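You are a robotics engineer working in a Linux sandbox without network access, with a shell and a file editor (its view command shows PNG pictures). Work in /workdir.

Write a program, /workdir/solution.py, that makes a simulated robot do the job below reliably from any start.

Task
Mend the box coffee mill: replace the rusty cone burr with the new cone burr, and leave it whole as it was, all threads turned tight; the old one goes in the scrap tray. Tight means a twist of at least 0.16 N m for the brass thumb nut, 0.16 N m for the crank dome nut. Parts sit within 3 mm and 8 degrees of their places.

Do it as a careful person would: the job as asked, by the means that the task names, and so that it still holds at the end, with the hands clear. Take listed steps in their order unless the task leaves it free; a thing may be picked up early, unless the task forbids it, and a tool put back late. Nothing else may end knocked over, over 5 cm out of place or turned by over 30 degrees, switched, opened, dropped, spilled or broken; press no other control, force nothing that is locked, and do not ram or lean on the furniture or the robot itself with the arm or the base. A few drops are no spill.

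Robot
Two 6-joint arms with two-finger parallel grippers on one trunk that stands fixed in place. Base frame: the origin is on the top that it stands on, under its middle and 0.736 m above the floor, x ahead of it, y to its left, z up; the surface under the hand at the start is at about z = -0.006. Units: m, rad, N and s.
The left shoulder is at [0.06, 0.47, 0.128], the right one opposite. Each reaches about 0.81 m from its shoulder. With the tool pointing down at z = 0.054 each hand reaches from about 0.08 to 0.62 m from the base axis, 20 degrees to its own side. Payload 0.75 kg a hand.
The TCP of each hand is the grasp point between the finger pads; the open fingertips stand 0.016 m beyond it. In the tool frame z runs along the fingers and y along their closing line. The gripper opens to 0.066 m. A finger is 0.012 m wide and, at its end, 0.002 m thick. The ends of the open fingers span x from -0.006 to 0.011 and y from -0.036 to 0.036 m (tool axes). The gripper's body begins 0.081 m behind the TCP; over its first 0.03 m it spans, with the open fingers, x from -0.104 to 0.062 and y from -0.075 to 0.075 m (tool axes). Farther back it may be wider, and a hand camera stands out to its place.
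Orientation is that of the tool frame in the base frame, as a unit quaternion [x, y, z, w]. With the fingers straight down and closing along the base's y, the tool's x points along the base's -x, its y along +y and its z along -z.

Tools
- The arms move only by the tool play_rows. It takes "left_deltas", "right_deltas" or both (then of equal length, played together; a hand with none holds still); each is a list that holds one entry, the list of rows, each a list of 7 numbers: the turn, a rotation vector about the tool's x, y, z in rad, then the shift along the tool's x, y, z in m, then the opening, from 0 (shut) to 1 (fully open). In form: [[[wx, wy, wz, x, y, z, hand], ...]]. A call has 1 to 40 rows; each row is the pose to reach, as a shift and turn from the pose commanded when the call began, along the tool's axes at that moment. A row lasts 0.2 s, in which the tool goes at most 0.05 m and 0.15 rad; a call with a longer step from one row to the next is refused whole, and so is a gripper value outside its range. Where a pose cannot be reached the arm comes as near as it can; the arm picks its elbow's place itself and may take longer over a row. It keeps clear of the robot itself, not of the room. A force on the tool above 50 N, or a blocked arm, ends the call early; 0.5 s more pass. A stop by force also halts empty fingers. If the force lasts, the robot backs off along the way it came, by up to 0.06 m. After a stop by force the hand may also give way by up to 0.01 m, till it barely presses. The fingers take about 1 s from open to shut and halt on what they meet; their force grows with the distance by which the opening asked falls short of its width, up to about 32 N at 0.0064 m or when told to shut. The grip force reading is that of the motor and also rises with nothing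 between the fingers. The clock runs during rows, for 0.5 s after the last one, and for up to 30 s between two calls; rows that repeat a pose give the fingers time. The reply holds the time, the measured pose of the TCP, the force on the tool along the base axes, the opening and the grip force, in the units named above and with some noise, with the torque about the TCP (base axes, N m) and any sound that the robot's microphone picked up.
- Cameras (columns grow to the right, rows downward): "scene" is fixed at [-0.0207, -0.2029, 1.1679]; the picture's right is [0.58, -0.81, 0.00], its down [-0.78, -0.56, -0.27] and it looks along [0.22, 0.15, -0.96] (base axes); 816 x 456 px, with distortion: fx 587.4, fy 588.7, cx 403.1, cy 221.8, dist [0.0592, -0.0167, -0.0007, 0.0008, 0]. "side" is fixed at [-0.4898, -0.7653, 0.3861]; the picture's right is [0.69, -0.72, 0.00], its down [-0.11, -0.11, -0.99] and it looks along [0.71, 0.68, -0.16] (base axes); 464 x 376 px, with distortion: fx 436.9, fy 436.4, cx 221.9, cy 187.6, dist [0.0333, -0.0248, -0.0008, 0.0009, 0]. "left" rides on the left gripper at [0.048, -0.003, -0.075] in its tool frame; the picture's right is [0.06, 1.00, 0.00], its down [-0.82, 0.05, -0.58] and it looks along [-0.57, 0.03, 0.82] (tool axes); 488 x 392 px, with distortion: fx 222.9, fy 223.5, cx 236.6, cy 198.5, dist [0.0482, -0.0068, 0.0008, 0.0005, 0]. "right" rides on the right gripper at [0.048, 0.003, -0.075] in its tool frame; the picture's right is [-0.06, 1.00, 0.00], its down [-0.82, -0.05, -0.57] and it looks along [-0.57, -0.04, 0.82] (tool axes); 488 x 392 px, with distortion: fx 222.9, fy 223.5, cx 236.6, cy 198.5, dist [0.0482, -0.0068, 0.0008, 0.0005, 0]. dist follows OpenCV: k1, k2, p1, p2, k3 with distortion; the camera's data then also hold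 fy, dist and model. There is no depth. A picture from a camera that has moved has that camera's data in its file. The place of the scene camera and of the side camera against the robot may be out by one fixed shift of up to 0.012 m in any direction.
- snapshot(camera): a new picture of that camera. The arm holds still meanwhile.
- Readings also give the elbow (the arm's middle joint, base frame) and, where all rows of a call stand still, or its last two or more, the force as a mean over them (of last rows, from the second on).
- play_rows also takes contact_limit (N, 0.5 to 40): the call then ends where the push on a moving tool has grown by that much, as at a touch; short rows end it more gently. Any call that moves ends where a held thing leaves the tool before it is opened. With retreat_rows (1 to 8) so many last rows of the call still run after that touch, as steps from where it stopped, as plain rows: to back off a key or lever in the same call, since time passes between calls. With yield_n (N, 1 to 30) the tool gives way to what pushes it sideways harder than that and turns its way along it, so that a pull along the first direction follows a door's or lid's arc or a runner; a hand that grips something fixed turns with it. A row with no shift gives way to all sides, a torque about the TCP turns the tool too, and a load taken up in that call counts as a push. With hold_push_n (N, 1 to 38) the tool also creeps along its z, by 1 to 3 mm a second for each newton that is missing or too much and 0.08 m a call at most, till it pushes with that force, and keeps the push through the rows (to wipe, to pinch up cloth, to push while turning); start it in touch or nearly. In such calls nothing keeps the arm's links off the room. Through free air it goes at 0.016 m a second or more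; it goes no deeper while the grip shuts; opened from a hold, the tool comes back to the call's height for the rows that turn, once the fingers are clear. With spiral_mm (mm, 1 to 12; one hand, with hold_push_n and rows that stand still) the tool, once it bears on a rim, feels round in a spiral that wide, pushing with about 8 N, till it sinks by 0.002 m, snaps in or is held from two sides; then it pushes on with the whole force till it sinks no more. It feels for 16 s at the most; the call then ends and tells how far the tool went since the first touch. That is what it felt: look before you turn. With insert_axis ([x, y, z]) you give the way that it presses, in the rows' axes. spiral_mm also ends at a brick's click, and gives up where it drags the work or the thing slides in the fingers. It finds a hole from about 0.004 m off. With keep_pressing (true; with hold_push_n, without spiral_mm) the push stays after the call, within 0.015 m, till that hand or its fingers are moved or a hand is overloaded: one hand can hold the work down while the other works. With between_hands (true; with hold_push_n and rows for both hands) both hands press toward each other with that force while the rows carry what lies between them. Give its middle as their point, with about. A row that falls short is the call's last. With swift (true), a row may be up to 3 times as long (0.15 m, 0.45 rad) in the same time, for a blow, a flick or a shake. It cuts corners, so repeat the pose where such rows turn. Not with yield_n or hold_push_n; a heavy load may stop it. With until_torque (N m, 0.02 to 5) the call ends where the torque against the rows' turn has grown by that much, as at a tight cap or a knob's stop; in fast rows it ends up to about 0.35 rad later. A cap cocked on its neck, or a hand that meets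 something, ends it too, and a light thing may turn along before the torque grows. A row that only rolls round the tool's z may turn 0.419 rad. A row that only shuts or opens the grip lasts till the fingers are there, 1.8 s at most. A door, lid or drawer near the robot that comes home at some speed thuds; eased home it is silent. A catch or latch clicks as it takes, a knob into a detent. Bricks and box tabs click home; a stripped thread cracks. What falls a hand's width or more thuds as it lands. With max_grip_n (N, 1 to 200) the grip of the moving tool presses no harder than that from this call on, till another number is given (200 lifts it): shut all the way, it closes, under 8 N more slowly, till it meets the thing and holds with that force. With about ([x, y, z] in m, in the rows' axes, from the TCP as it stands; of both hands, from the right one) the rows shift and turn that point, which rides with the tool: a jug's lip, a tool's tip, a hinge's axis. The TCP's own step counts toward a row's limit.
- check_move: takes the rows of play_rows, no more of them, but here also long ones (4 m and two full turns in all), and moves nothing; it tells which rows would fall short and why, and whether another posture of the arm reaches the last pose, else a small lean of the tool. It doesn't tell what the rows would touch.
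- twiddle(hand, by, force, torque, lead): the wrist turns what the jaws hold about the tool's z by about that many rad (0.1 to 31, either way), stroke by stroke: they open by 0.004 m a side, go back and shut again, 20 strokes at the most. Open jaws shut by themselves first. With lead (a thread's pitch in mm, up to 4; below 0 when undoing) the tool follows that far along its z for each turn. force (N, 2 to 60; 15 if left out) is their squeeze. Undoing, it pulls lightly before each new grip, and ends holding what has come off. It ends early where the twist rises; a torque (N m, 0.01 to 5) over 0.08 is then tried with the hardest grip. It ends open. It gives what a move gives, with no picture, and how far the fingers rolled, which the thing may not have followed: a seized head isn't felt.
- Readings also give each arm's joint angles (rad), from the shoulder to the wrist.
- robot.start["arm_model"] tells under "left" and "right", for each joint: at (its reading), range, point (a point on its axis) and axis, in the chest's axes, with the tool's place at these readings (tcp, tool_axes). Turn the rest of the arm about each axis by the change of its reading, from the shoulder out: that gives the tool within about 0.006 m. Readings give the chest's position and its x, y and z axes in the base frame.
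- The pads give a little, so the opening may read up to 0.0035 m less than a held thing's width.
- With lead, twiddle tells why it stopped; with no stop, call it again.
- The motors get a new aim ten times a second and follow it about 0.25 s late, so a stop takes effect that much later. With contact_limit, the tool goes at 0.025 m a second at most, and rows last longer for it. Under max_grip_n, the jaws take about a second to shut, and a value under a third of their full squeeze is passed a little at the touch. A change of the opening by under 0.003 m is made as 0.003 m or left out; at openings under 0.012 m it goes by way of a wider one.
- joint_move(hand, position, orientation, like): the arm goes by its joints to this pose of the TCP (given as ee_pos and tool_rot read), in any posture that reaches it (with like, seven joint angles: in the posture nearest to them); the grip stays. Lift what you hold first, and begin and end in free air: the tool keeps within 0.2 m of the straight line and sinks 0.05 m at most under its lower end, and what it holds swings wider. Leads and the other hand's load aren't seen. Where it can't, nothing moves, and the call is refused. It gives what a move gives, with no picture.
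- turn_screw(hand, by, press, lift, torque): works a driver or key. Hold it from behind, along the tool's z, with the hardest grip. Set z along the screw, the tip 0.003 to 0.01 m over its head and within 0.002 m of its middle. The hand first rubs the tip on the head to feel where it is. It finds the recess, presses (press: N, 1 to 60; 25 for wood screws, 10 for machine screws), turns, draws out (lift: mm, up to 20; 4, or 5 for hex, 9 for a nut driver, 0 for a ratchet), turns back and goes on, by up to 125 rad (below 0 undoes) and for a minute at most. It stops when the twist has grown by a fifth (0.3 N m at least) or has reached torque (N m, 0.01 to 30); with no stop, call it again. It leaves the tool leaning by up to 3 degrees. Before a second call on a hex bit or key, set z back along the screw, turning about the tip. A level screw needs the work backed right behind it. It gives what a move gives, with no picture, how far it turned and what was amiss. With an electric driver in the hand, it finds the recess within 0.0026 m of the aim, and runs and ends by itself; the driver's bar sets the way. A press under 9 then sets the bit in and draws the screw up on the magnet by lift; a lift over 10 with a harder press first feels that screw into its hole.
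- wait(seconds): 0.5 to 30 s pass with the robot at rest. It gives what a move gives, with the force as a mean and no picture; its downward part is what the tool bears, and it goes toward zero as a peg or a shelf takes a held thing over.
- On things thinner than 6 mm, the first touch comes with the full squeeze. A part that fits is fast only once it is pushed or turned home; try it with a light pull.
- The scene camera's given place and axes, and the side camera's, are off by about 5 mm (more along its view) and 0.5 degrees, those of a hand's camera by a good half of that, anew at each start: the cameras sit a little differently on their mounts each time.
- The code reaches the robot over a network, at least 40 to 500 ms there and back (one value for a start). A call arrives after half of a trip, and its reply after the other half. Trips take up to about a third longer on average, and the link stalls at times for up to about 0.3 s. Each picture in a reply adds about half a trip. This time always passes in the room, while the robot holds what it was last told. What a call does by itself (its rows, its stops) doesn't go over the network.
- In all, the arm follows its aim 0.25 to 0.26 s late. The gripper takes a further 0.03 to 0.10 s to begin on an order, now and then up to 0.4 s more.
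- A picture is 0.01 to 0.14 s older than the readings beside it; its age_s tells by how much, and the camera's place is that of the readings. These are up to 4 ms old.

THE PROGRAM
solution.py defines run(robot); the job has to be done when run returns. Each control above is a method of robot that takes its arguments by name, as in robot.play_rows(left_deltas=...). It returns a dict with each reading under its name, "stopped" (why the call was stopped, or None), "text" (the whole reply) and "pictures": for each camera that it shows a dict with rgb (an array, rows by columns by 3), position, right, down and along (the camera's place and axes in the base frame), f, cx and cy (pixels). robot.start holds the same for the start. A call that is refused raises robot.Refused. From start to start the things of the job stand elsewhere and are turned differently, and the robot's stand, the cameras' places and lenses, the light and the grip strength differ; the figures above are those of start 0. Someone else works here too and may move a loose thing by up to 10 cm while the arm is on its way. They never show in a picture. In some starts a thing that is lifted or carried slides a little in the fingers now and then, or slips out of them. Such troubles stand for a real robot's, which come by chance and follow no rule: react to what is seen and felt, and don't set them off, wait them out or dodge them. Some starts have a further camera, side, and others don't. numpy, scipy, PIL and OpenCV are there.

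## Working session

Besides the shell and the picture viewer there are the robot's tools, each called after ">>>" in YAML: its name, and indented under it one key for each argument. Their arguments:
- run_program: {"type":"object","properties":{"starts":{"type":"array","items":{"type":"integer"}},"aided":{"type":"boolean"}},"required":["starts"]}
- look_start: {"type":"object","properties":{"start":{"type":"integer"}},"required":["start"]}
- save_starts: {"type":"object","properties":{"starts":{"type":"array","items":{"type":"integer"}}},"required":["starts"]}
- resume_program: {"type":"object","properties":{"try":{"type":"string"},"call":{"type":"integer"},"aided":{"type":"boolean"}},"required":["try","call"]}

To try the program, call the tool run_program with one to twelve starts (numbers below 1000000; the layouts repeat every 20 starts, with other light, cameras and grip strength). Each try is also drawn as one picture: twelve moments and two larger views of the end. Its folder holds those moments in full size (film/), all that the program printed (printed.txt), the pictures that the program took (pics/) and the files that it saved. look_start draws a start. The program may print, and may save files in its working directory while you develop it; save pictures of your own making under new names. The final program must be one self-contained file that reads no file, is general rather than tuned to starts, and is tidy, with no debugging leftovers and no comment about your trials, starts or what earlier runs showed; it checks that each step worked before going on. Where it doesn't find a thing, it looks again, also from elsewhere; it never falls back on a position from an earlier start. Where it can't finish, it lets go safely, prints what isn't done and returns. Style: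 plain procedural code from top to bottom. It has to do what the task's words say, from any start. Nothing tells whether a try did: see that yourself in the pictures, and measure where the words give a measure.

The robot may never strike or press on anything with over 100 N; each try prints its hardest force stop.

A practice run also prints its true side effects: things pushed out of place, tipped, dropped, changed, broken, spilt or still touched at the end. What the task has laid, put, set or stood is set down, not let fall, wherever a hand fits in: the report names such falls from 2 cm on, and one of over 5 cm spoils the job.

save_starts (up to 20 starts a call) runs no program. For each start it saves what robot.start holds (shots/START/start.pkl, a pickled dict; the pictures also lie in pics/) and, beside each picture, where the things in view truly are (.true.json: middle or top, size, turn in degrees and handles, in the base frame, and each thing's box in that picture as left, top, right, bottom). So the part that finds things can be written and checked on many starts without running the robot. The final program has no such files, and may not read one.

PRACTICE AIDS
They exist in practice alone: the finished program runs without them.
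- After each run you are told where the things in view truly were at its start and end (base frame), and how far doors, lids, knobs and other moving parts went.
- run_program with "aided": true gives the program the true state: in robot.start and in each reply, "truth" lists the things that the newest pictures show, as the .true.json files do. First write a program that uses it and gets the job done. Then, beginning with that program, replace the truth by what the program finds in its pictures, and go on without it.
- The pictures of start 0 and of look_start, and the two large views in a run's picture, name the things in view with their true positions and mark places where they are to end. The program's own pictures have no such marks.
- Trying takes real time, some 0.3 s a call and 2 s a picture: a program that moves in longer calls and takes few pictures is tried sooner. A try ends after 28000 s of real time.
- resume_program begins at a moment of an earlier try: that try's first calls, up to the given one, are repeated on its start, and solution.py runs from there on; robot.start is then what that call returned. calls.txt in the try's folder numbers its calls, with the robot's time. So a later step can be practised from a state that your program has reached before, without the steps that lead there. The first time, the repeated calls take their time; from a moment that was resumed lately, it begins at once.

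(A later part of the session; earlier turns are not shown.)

View /workdir/tmp/m0.png

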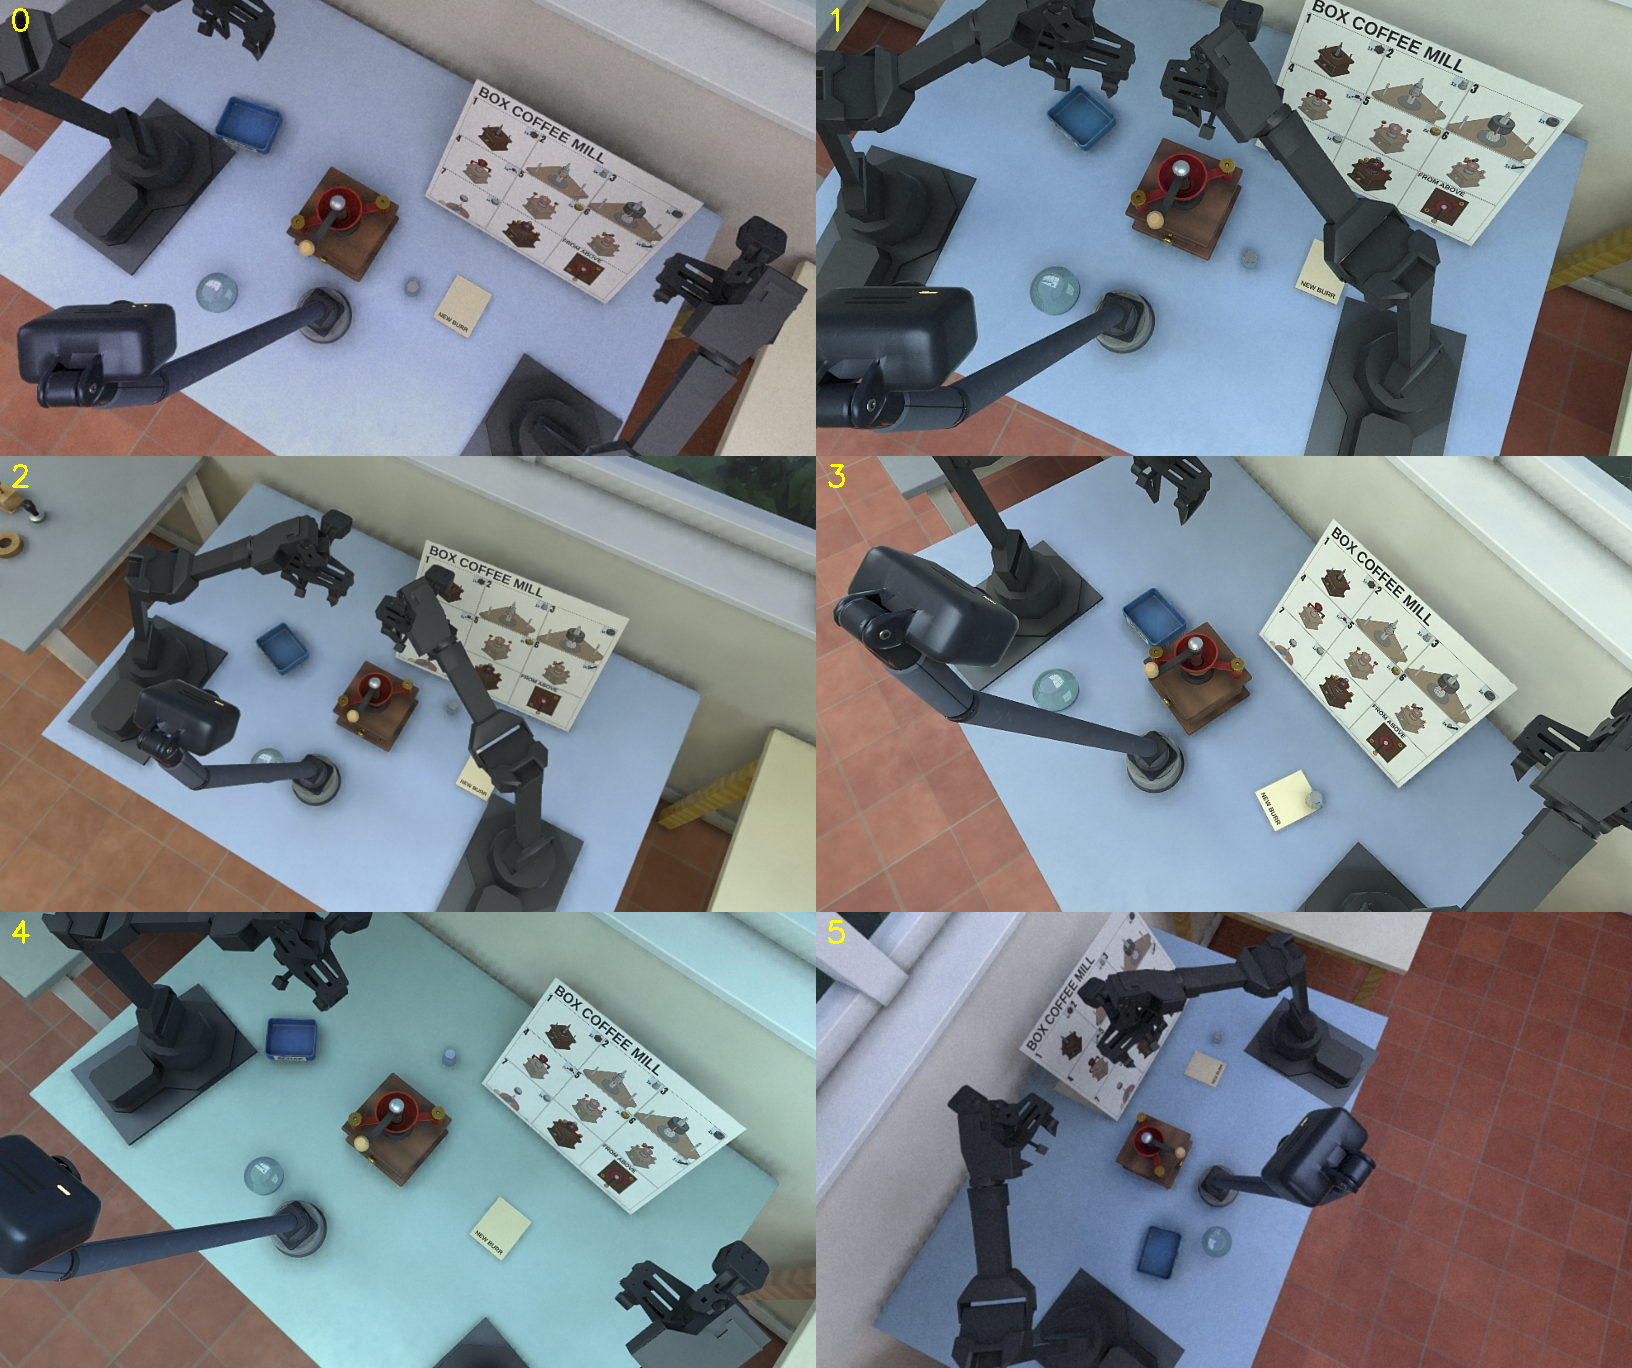

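View /workdir/tmp/m1.png

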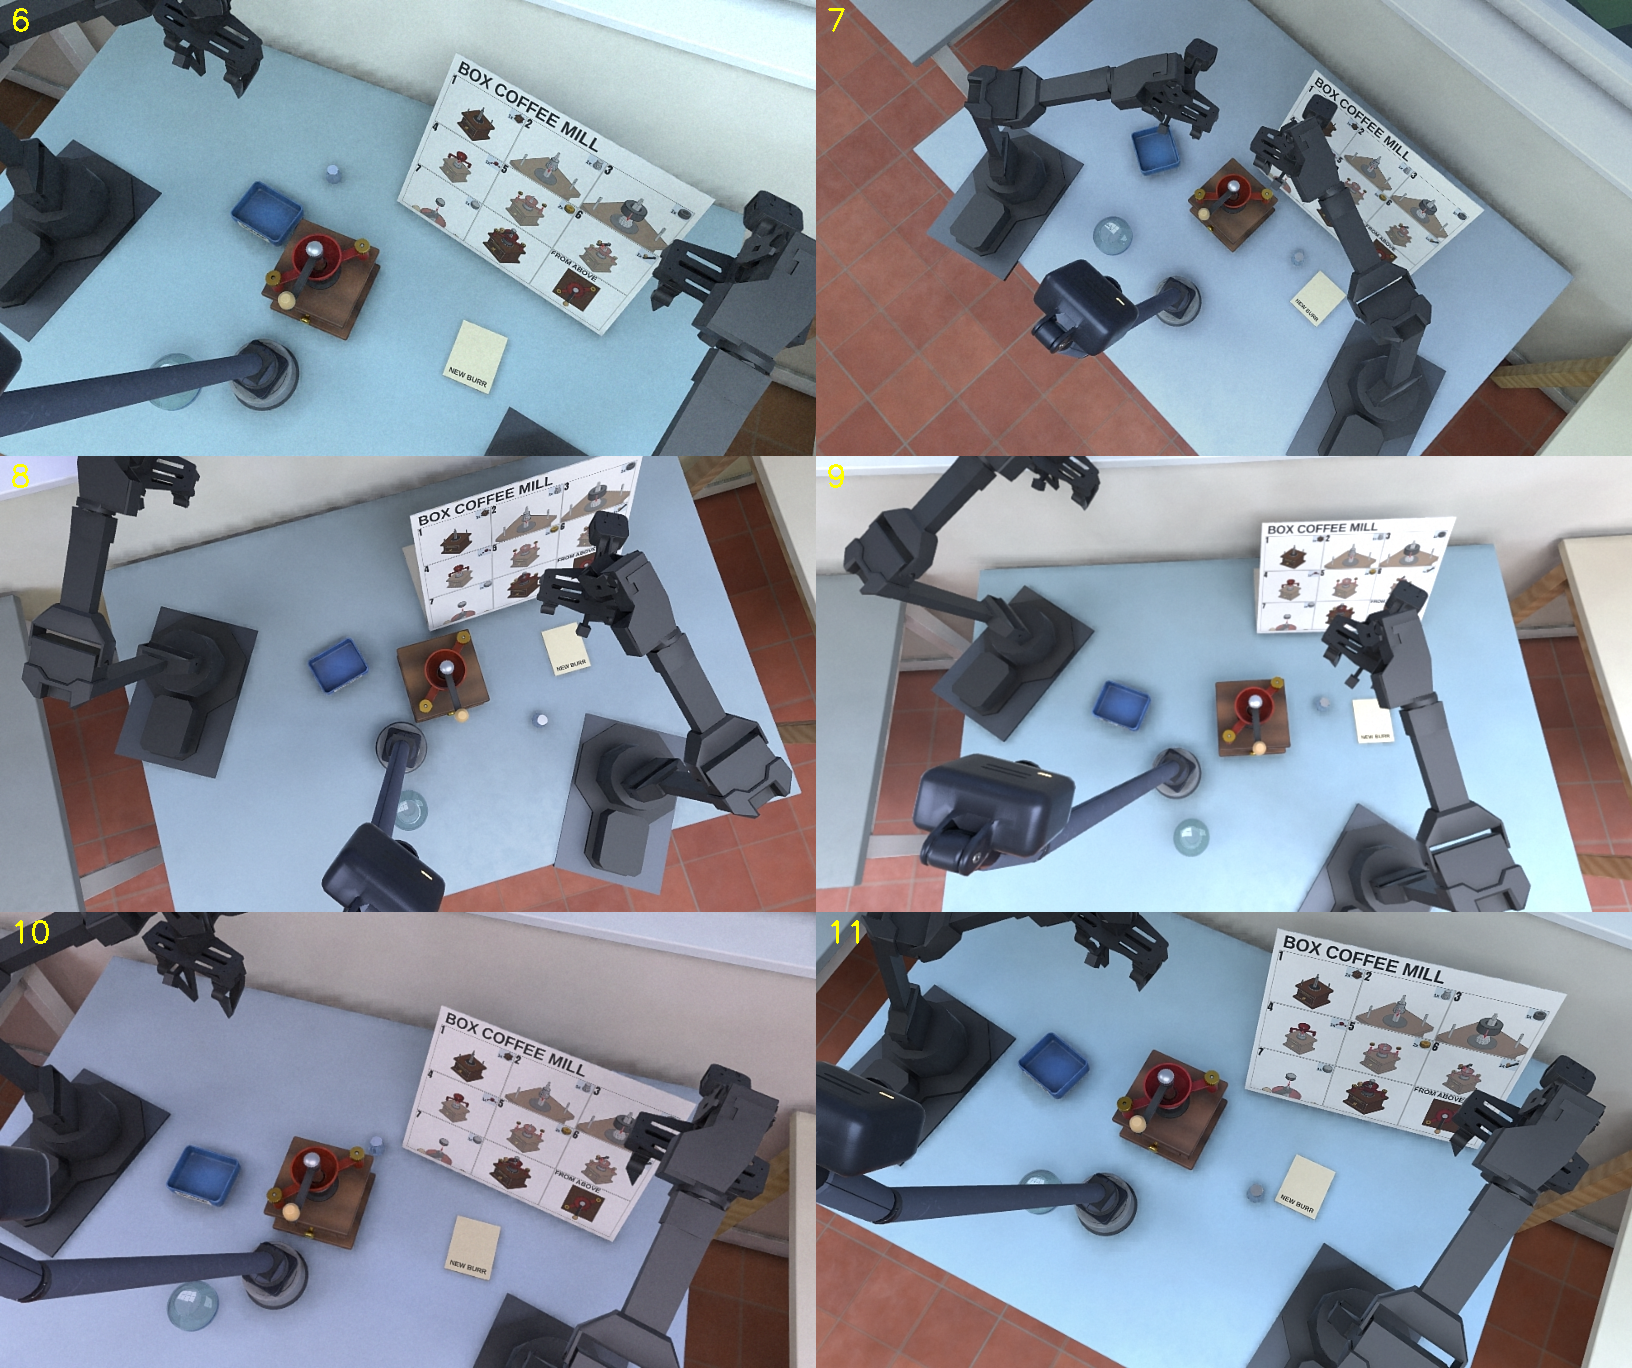

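View /workdir/tmp/m2.png

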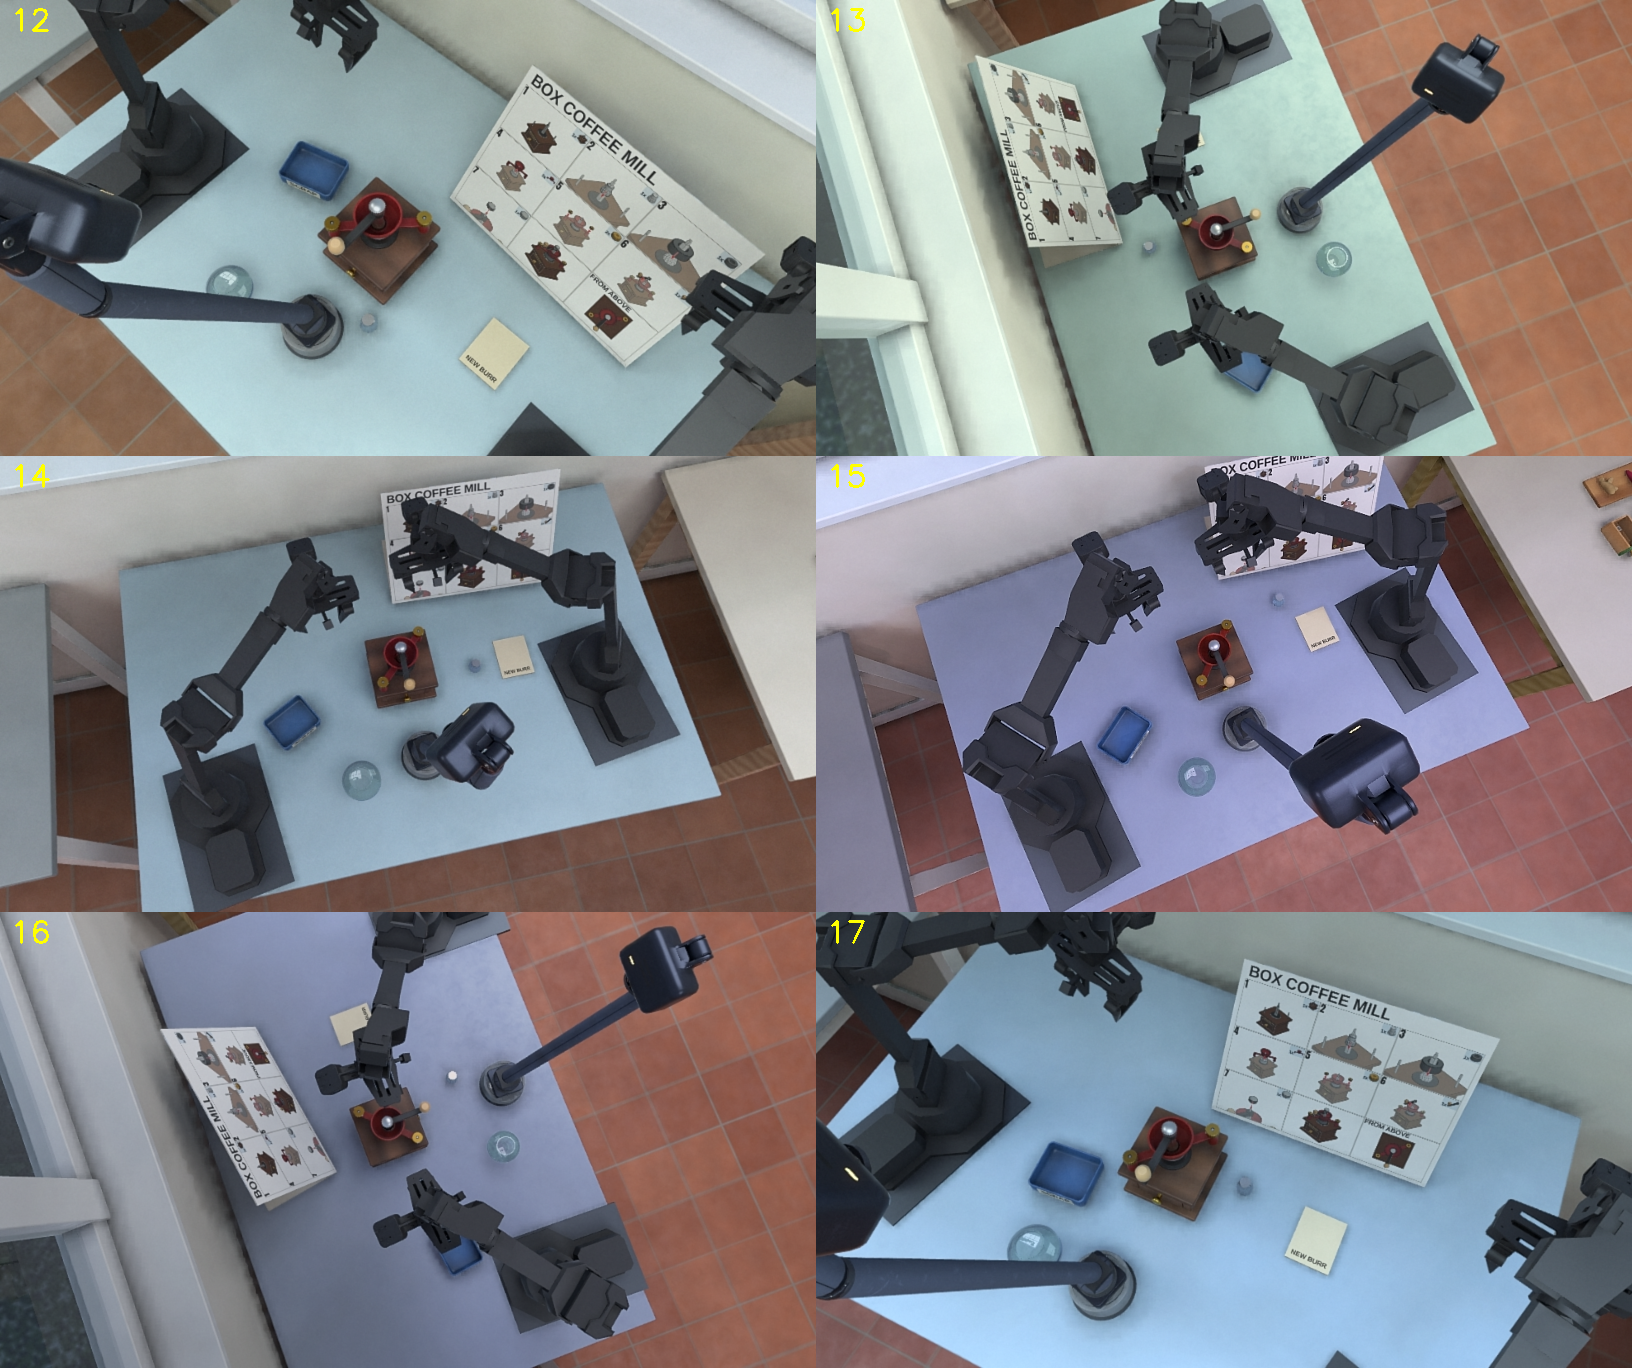

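```bash
cd /workdir; python3 -c "
import cv2,numpy as np
im=cv2.imread('shots/1/pics/000_scene.png')
a=cv2.resize(im[0:260,430:790],None,fx=3.5,fy=3.5,interpolation=cv2.INTER_CUBIC)
cv2.imwrite('tmp/a.png',a)
im=cv2.imread('tmp/m3.png')[:456]
cv2.imwrite('tmp/b.png',im)
"
```

```text
(no output)
```

View /workdir/tmp/a.png

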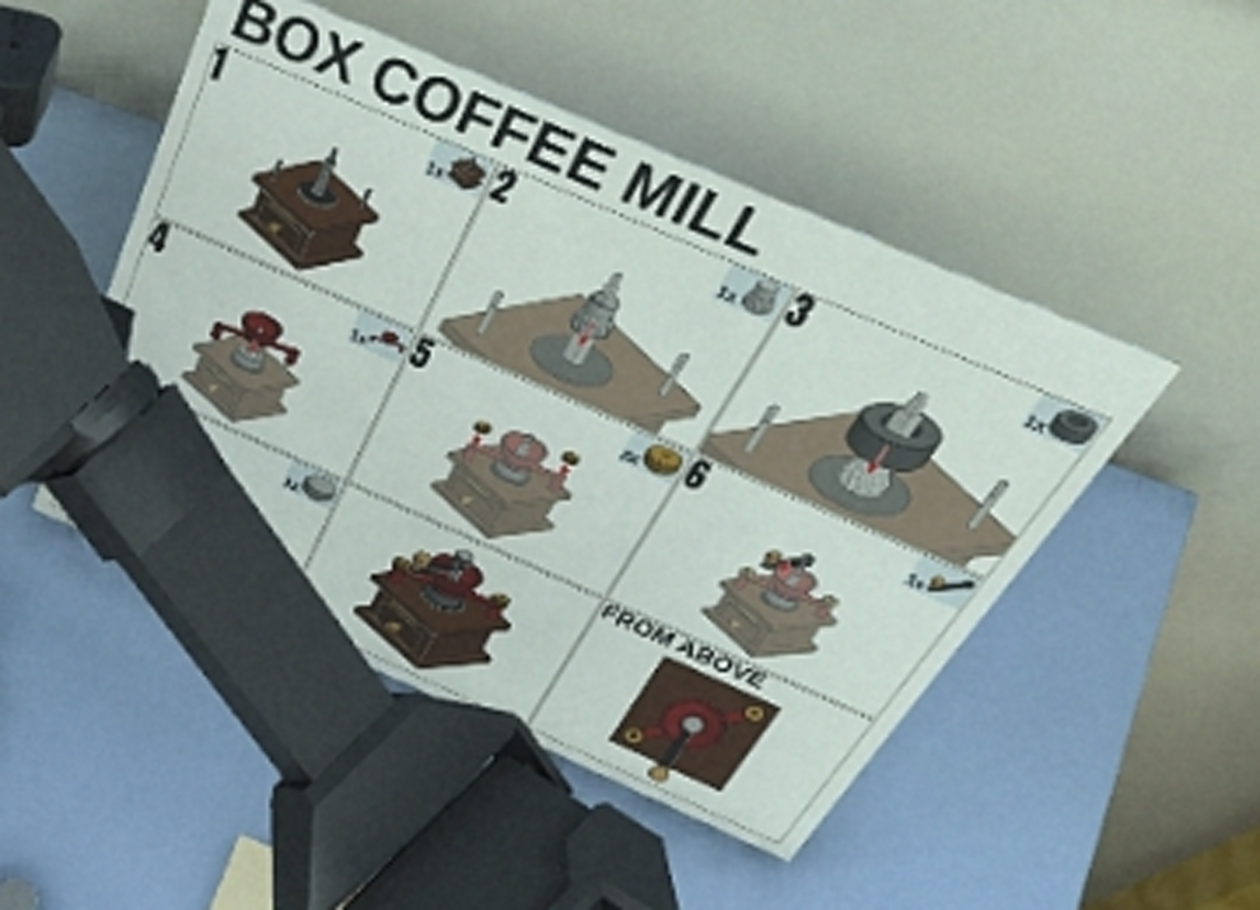

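View /workdir/tmp/b.png

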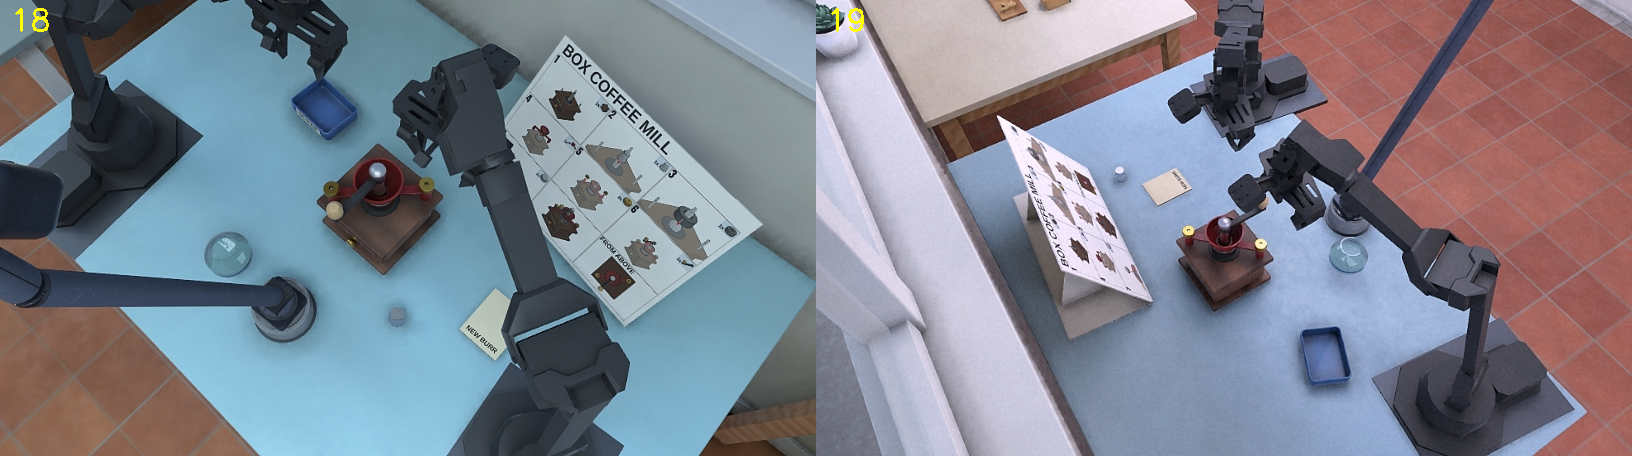

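```bash
cd /workdir; cat > solution.py <<'E'
import numpy as np, pickle, time, os
from scipy.spatial.transform import Rotation as Rot

def down(yaw, tilt=0.0):
    """tool pointing down, camera looking along heading yaw; tilt leans the fingers forward"""
    R0=np.array([[-1,0,0],[0,1,0],[0,0,-1.0]])
    return Rot.from_euler('z',yaw).as_matrix()@Rot.from_euler('y',-tilt).as_matrix()@R0

def run(robot):
    log=[]
    print(os.getcwd(), [a for a in dir(robot) if not a.startswith('_')])
    print(robot.start.keys()); print(robot.start.get('truth'))
    T={t['name']:t for t in robot.start['truth']}
    m=np.array(T['box coffee mill']['centre'])
    cmd={}
    for h in('left','right'):
        cmd[h]=(np.array(robot.start[h+'_ee_pos']),Rot.from_quat(robot.start[h+'_tool_rot']).as_matrix())
    def go(h,p,R,g=1.0,**k):
        p0,R0=cmd[h]; p=np.array(p)
        d=R0.T@(p-p0); w=Rot.from_matrix(R0.T@R).as_rotvec()
        n=int(max(1,np.ceil(np.linalg.norm(d)/0.03),np.ceil(np.linalg.norm(w)/0.12)))
        rows=[[*(w*i/n),*(d*i/n),g] for i in range(1,n+1)]
        rows+= [rows[-1]]*2
        t=time.time()
        r=robot.play_rows(**{h+'_deltas':[np.array(rows).tolist()]},**k)
        cmd[h]=(p,R)
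        print('go',h,p.round(4),'->',r[h+'_ee_pos'],'err mm',((np.array(r[h+'_ee_pos'])-p)*1000).round(1),np.degrees(Rot.from_matrix(Rot.from_quat(r[h+'_tool_rot']).as_matrix()@R.T).as_rotvec()).round(2),r[h+'_ft_force'],r['stopped'],round(time.time()-t,2),list(r['pictures']))
        return r
    def snap(c):
        t=time.time()
        r=robot.snapshot(camera=c); log.append(r); print('snap',round(time.time()-t,2)); return r
    r=go('left',[m[0],m[1]+0.05,0.28],down(-np.pi/2)); print(r['text']); print(r.keys())
    r=snap('left'); print(r['text']); print(r.keys()); print(r['truth'])
    go('left',[m[0],m[1],0.24],down(-np.pi/2)); snap('left')
    go('left',[m[0],m[1],0.24],down(-np.pi/2),0.0); go('left',[m[0],m[1],0.24],down(-np.pi/2),0.0);snap('left')
    go('left',[m[0],m[1],0.24],down(-np.pi/4)); snap('left')
    go('left',[m[0],m[1],0.24],down(0)); snap('left')
    go('left',[m[0],m[1],0.24],down(-np.pi*0.75)); snap('left')
    go('left',[m[0],m[1]+0.12,0.22],down(-np.pi/2)); snap('left')
    go('left',[m[0],m[1]+0.14,0.16],down(-np.pi/2,0.5)); snap('left')
    go('left',[m[0],m[1]+0.12,0.14],down(-np.pi/2,1.1)); snap('left')
    snap('scene')
    r=robot.check_move(left_deltas=[[[0,0,0,0,0,-0.5,1],[0,0,0,0,0,0.9,1]]]); print(r)
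    r=robot.joint_move(hand='left',position=[0.27,0.3,0.3],orientation=Rot.from_matrix(down(-1)).as_quat().tolist()); print(r['text'])
    pickle.dump(log,open('log.pkl','wb'))
E
```

```text
(no output)
```

>>> run_program:
  starts: [4]
  aided: true

```text
start 4: the program ran to its end; ended at 34 s after 22 calls; force stops 0; side effects: none; picture: runs/002_start4/film.png
truly, at the start (base frame, m): new cone burr middle [0.472, 0.077, 0.009], turned 8.0 degrees; ring burr middle [0.272, 0.018, 0.103], turned -81.0 degrees; bean hopper middle [0.272, 0.018, 0.122], turned -36.0 degrees; mill crank middle [0.226, 0.011, 0.184], turned -171.0 degrees; brass thumb nut middle [0.21, 0.064, 0.127], turned 110.0 degrees; brass thumb nut middle [0.335, -0.028, 0.127], turned -135.0 degrees; crank dome nut middle [0.272, 0.018, 0.186], turned -81.0 degrees; rusty cone burr middle [0.272, 0.018, 0.108], turned -81.0 degrees; scrap top [0.24, 0.332, -0.004], turned -42.0 degrees; box coffee mill middle [0.272, 0.018, 0.09], turned -81.0 degrees; scrap tray middle [0.24, 0.332, 0.006], turned -42.0 degrees; box mill drawer middle [0.257, 0.016, 0.022], slid to 0.0 (shut 0.0, open 0.077); burr card middle [0.305, -0.26, -0.005], turned -81.0 degrees; water flask middle [0.014, 0.12, 0.031], turned -90.0 degrees
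truly, at the end (base frame, m): new cone burr middle [0.472, 0.077, 0.009], turned 8.0 degrees; ring burr middle [0.272, 0.018, 0.103], turned -81.0 degrees; bean hopper middle [0.272, 0.018, 0.122], turned -36.0 degrees; mill crank middle [0.226, 0.011, 0.184], turned -171.0 degrees; brass thumb nut middle [0.21, 0.064, 0.127], turned 110.0 degrees; brass thumb nut middle [0.335, -0.028, 0.127], turned -135.0 degrees; crank dome nut middle [0.272, 0.018, 0.186], turned -81.0 degrees; rusty cone burr middle [0.272, 0.018, 0.108], turned -81.0 degrees; scrap top [0.24, 0.332, -0.004], turned -42.0 degrees; scrap tray middle [0.24, 0.332, 0.006], turned -42.0 degrees; box coffee mill middle [0.272, 0.018, 0.09], turned -81.0 degrees; box mill drawer middle [0.257, 0.016, 0.022], slid to 0.0 (shut 0.0, open 0.077); burr card middle [0.305, -0.26, -0.005], turned -81.0 degrees; water flask middle [0.014, 0.12, 0.031], turned -90.0 degrees
truly, parts that move: box mill drawer slides from 0 (shut) to 77 (open) mm: 0 at the start, 0 to 0 on the way, 0 at the end
_z': [0.092, 0.114]}, {'name': 'bean hopper', 'centre': [0.272, 0.018, 0.122], 'size': [0.174, 0.08, 0.068], 'yaw': -36.0, 'tilt': 0, 'foot_top_z': [0.088, 0.156]}, {'name': 'mill crank', 'centre': [0.226, 0.011, 0.184], 'size': [0.117, 0.025, 0.04], 'yaw': -171.0, 'tilt': 0, 'foot_top_z': [0.164, 0.204]}, {'name': 'brass thumb nut', 'centre': [0.21, 0.064, 0.127], 'size': [0.026, 0.025, 0.014], 'yaw': 110.0, 'tilt': 0, 'foot_top_z': [0.12, 0.134]}, {'name': 'brass thumb nut', 'centre': [0.335, -0.028, 0.127], 'size': [0.026, 0.025, 0.014], 'yaw': -135.0, 'tilt': 0, 'foot_top_z': [0.119, 0.134]}, {'name': 'crank dome nut', 'centre': [0.272, 0.018, 0.186], 'size': [0.026, 0.025, 0.019], 'yaw': -81.0, 'tilt': 0, 'foot_top_z':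 [0.176, 0.195]}, {'name': 'rusty cone burr', 'centre': [0.272, 0.018, 0.108], 'size': [0.033, 0.033, 0.032], 'yaw': -81.0, 'tilt': 0, 'foot_top_z': [0.092, 0.124]}, {'name': 'scrap', 'top': [0.24, 0.332, -0.004], 'size': [0.1, 0.084], 'yaw': -42.0}, {'name': 'box coffee mill', 'centre': [0.272, 0.018, 0.09], 'size': [0.155, 0.155, 0.194], 'yaw': -81.0, 'tilt': 0, 'foot_top_z': [-0.007, 0.187]}, {'name': 'box mill drawer', 'centre': [0.257, 0.016, 0.022], 'handles': [[0.194, 0.006, 0.029]], 'moves': 'slides', 'axis': [-0.99, -0.15, 0.0], 'now': 0.0, 'shut_open': [0.0, 0.077]}, {'name': 'scrap tray', 'centre': [0.24, 0.332, 0.006], 'size': [0.106, 0.09, 0.026], 'yaw': -42.0, 'tilt': 0, 'foot_top_z': [-0.007, 0.019]}, {'name': 'water flask', 'centre': [0.014, 0.12, 0.031], 'size': [0.075, 0.075, 0.077], 'yaw': -90.0, 'tilt': 0, 'foot_top_z': [-0.007, 0.07]}, {'name': 'burr card', 'centre': [0.305, -0.26, -0.005], 'size': [0.08, 0.1, 0.004], 'yaw': -81.0, 'tilt': 0, 'foot_top_z': [-0.007, -0.003]}], 'pictures': {}}
time_s: 34.3
left_ee_pos: [0.2711, 0.2989, 0.2904]
left_tool_rot: [0.48, 0.877, -0.001, -0.013]
left_ft_force: [1.1, -1.1, -4.5]
left_ft_torque: [-0.2, -0.14, -0.03]
left_gripper_width: 0.0655
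left_gripper_force: 0.0
left_joint angles: [0.677, -0.255, 0.0, 1.634, 0.007, 1.787, -0.323]
left_elbow: [0.046, 0.4811, 0.4331]
right_ee_pos: [0.3005, -0.4698, 0.3249]
right_tool_rot: [0.001, 1.0, 0.0, -0.005]
right_ft_force: [-0.4, -0.2, 1.5]
right_ft_torque: [0.0, 0.03, -0.01]
right_gripper_width: 0.066
right_gripper_force: 0.2
right_joint angles: [0.002, -0.335, 0.0, 1.588, 0.0, 1.901, 0.002]
right_elbow: [0.0182, -0.4701, 0.4309]
chest position: [-0.0003, -0.0001, 0.1281]
chest axes: [[1.0, 0.0, 0.0], [0.0, 1.0, 0.0], [0.0, 0.0, 1.0]]
```

```bash
cd /workdir; ls -R runs/002_start4 | head -70; cut -c1-330 runs/002_start4/printed.txt | grep -v '^right_\|^chest' | head -70; cat runs/002_start4/calls.txt | cut -c1-200 | head -8
```

```text
runs/002_start4:
calls.txt
film
film.png
log.pkl
pics
printed.txt
solution.py

runs/002_start4/film:
00_0s.png
01_6s.png
02_6s.png
03_13s.png
04_13s.png
05_22s.png
06_22s.png
07_27s.png
08_27s.png
09_31s.png
10_31s.png
11_34s.png

runs/002_start4/pics:
000_left.json
000_left.png
000_right.json
000_right.png
000_scene.json
000_scene.png
000_side.json
000_side.png
002_left.json
002_left.png
005_left.json
005_left.png
008_left.json
008_left.png
011_left.json
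011_left.png
013_left.json
013_left.png
016_left.json
016_left.png
018_left.json
018_left.png
021_left.json
021_left.png
023_left.json
023_left.png
024_scene.json
024_scene.png
/workdir/runs/002_start4 ['Refused', 'start']
dict_keys(['stopped', 'text', 'time_s', 'left_ee_pos', 'left_tool_rot', 'left_ft_force', 'left_ft_torque', 'left_gripper_width', 'left_gripper_force', 'left_joint angles', 'left_elbow', 'right_ee_pos', 'right_tool_rot', 'right_ft_force', 'right_ft_torque', 'right_gripper_width', 'right_gripper_force', 'right_joint angles', 'righ
[{'name': 'new cone burr', 'centre': [0.472, 0.077, 0.009], 'size': [0.033, 0.033, 0.032], 'yaw': 8.0, 'tilt': 0, 'foot_top_z': [-0.007, 0.025]}, {'name': 'ring burr', 'centre': [0.272, 0.018, 0.103], 'size': [0.054, 0.054, 0.023], 'yaw': -81.0, 'tilt': 0, 'foot_top_z': [0.092, 0.114]}, {'name': 'bean hopper', 'centre': [0.272, 
go left [0.272 0.068 0.28 ] -> [0.2736, 0.0696, 0.2802] err mm [1.6 1.6 0.2] [0.16 0.   0.49] [-6.4, 11.6, -8.2] None 2.58 []
time_s: 3.9
left_ee_pos: [0.2736, 0.0696, 0.2802]
left_tool_rot: [0.704, 0.71, 0.001, -0.001]
left_ft_force: [-6.4, 11.6, -8.2]
left_mean force: [-5.99, 11.73, -8.03]
left_ft_torque: [-0.15, -0.2, 0.04]
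left_gripper_width: 0.066
left_gripper_force: 0.1
left_joint angles: [1.082, 0.396, 0.0, 0.841, -0.002, 1.906, -0.482]
left_elbow: [0.14, 0.3189, 0.3822]
left joints allow a turn about the tool's z of: [2.443, -3.491]
dict_keys(['stopped', 'text', 'time_s', 'left_ee_pos', 'left_tool_rot', 'left_ft_force', 'left_mean force', 'left_ft_torque', 'left_gripper_width', 'left_gripper_force', 'left_joint angles', 'left_elbow', 'right_ee_pos', 'right_tool_rot', 'right_ft_force', 'right_mean force', 'right_ft_torque', 'right_gripper_width', 'right_grip
snap 0.61
taken
dict_keys(['stopped', 'text', 'taken', 'truth', 'pictures'])
[{'name': 'new cone burr', 'centre': [0.472, 0.077, 0.009], 'size': [0.033, 0.033, 0.032], 'yaw': 8.0, 'tilt': 0, 'foot_top_z': [-0.007, 0.025]}, {'name': 'ring burr', 'centre': [0.272, 0.018, 0.103], 'size': [0.054, 0.054, 0.023], 'yaw': -81.0, 'tilt': 0, 'foot_top_z': [0.092, 0.114]}, {'name': 'bean hopper', 'centre': [0.272, 
go left [0.272 0.018 0.24 ] -> [0.2721, 0.0185, 0.2387] err mm [ 0.1  0.5 -1.3] [ 0.41  0.08 -0.  ] [-3.9, 8.7, -3.8] None 1.26 []
snap 0.8
go left [0.272 0.018 0.24 ] -> [0.2725, 0.018, 0.239] err mm [ 0.5  0.  -1. ] [ 0.16  0.   -0.  ] [-1.8, 2.8, 0.0] None 1.43 []
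go left [0.272 0.018 0.24 ] -> [0.2725, 0.018, 0.239] err mm [ 0.5  0.  -1. ] [ 0.16  0.   -0.  ] [-0.9, 3.5, -1.2] None 0.88 []
snap 0.59
go left [0.272 0.018 0.24 ] -> [0.2723, 0.0182, 0.2402] err mm [0.3 0.2 0.2] [ 0.26  0.02 -0.28] [-6.0, 13.7, -7.9] None 1.77 []
snap 0.81
go left [0.272 0.018 0.24 ] -> [0.273, 0.0174, 0.24] err mm [ 1.  -0.6  0. ] [ 0.34  0.   -0.23] [-3.8, 8.6, -4.6] None 1.72 []
snap 0.56
go left [0.272 0.018 0.24 ] -> [0.2729, 0.0169, 0.2384] err mm [ 0.9 -1.1 -1.6] [0.36 0.03 0.28] [0.5, 0.4, -0.9] None 3.34 []
snap 0.85
go left [0.272 0.138 0.22 ] -> [0.2716, 0.1358, 0.2148] err mm [-0.4 -2.2 -5.2] [ 0.97  0.32 -0.32] [5.8, -9.5, 3.5] None 1.7 []
snap 0.6
go left [0.272 0.158 0.16 ] -> [0.2707, 0.1574, 0.155] err mm [-1.3 -0.6 -5. ] [ 0.5   0.23 -0.39] [6.2, -6.2, 0.7] None 1.47 []
snap 0.84
go left [0.272 0.138 0.14 ] -> [0.2719, 0.1366, 0.1433] err mm [-0.1 -1.4  3.3] [-0.15 -0.64 -0.27] [0.8, -0.8, 3.5] None 1.65 []
snap 0.58
snap 0.84
{'stopped': None, 'text': 'left hand would fall short: row 1, 2 (row 1: joint 5 at its end (1 is at the shoulder); short by 0.1 m and 0.0 rad; no clear posture reaches the last pose from here)', 'left hand would fall short': 'row 1, 2 (row 1: joint 5 at its end (1 is at the shoulder); short by 0.1 m and 0.0 rad; no clear posture
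time_s: 34.3
left_ee_pos: [0.2711, 0.2989, 0.2904]
left_tool_rot: [0.48, 0.877, -0.001, -0.013]
left_ft_force: [1.1, -1.1, -4.5]
left_ft_torque: [-0.2, -0.14, -0.03]
left_gripper_width: 0.0655
left_gripper_force: 0.0
left_joint angles: [0.677, -0.255, 0.0, 1.634, 0.007, 1.787, -0.323]
left_elbow: [0.046, 0.4811, 0.4331]
1 3.9 s play_rows
2 4.2 s snapshot
3 6.1 s play_rows
4 6.4 s snapshot
5 8.7 s play_rows
6 10.1 s play_rows
7 10.4 s snapshot
8 13.2 s play_rows
```

View /workdir/runs/002_start4/film.png

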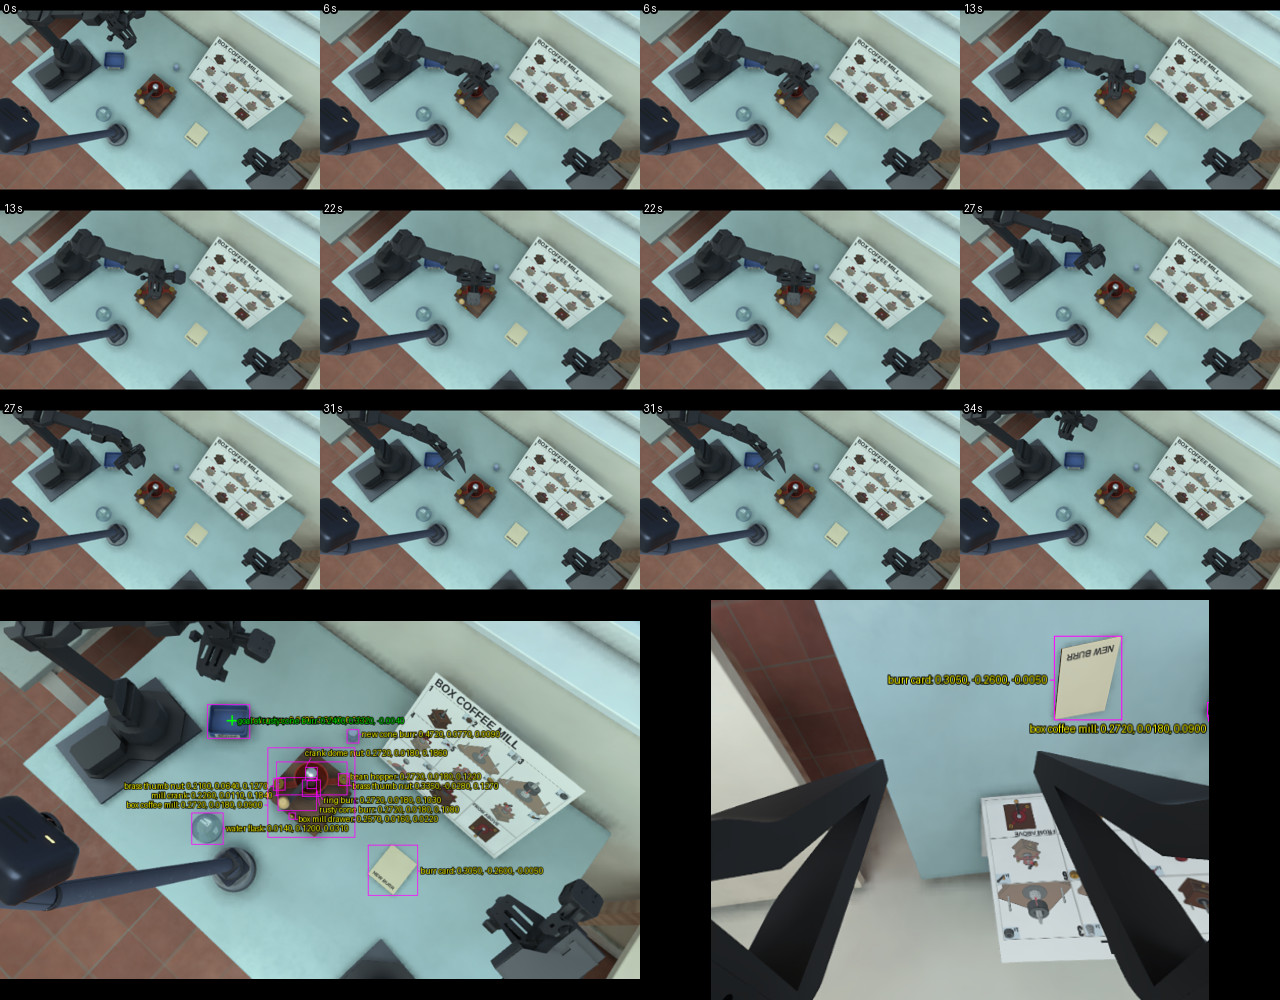

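```bash
cd /workdir; cat > tmp/mm.py <<'E'
import sys,cv2,numpy as np,os
out,cols,sc=sys.argv[1],int(sys.argv[2]),float(sys.argv[3])
ims=[]
for f in sys.argv[4:]:
    im=cv2.imread(f); im=cv2.resize(im,(int(488*sc),int(392*sc)),interpolation=cv2.INTER_CUBIC if sc>1 else cv2.INTER_AREA)
    cv2.putText(im,os.path.basename(f)[:-4],(4,14),0,0.45,(0,255,255),1); ims.append(im)
while len(ims)%cols: ims.append(ims[0]*0)
cv2.imwrite(out,np.vstack([np.hstack(ims[i:i+cols]) for i in range(0,len(ims),cols)]))
E
python3 tmp/mm.py tmp/a.png 3 1.1 $(ls runs/002_start4/pics/*_left.png | tail -9)
```

```text
(no output)
```

View /workdir/tmp/a.png

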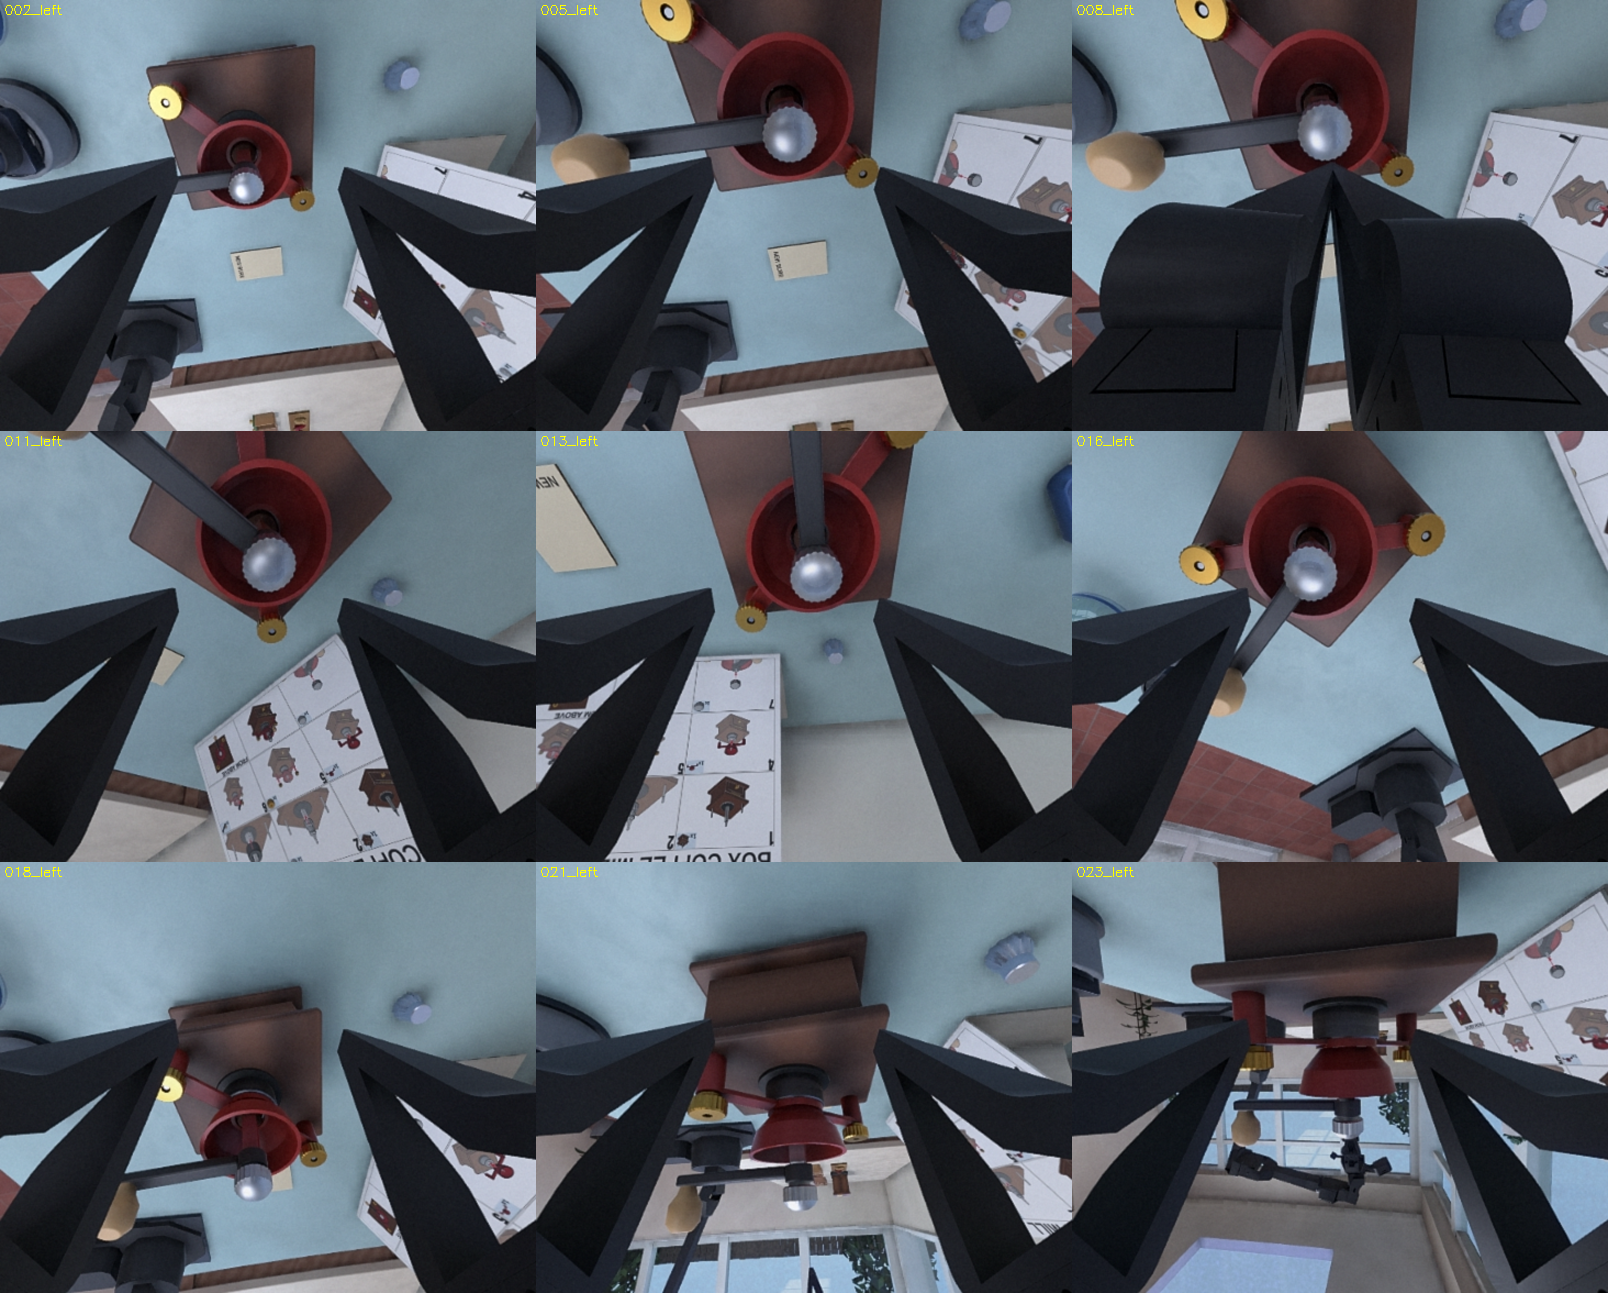

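```bash
cd /workdir; python3 -c "
import cv2,numpy as np
def c(f,x,y,w,h,s):
    im=cv2.imread('runs/002_start4/pics/'+f+'_left.png')[y:y+h,x:x+w]
    im=(255*(im/255.)**0.6).astype(np.uint8)
    return cv2.resize(im,None,fx=s,fy=s,interpolation=cv2.INTER_CUBIC)[::-1,::-1]
a=c('023',100,80,260,200,4);b=c('021',395,45,80,100,4);d=c('002',325,20,80,100,4)
cv2.imwrite('tmp/a.png',np.hstack([a,np.vstack([b,d])]))
"
```

```text
(no output)
```

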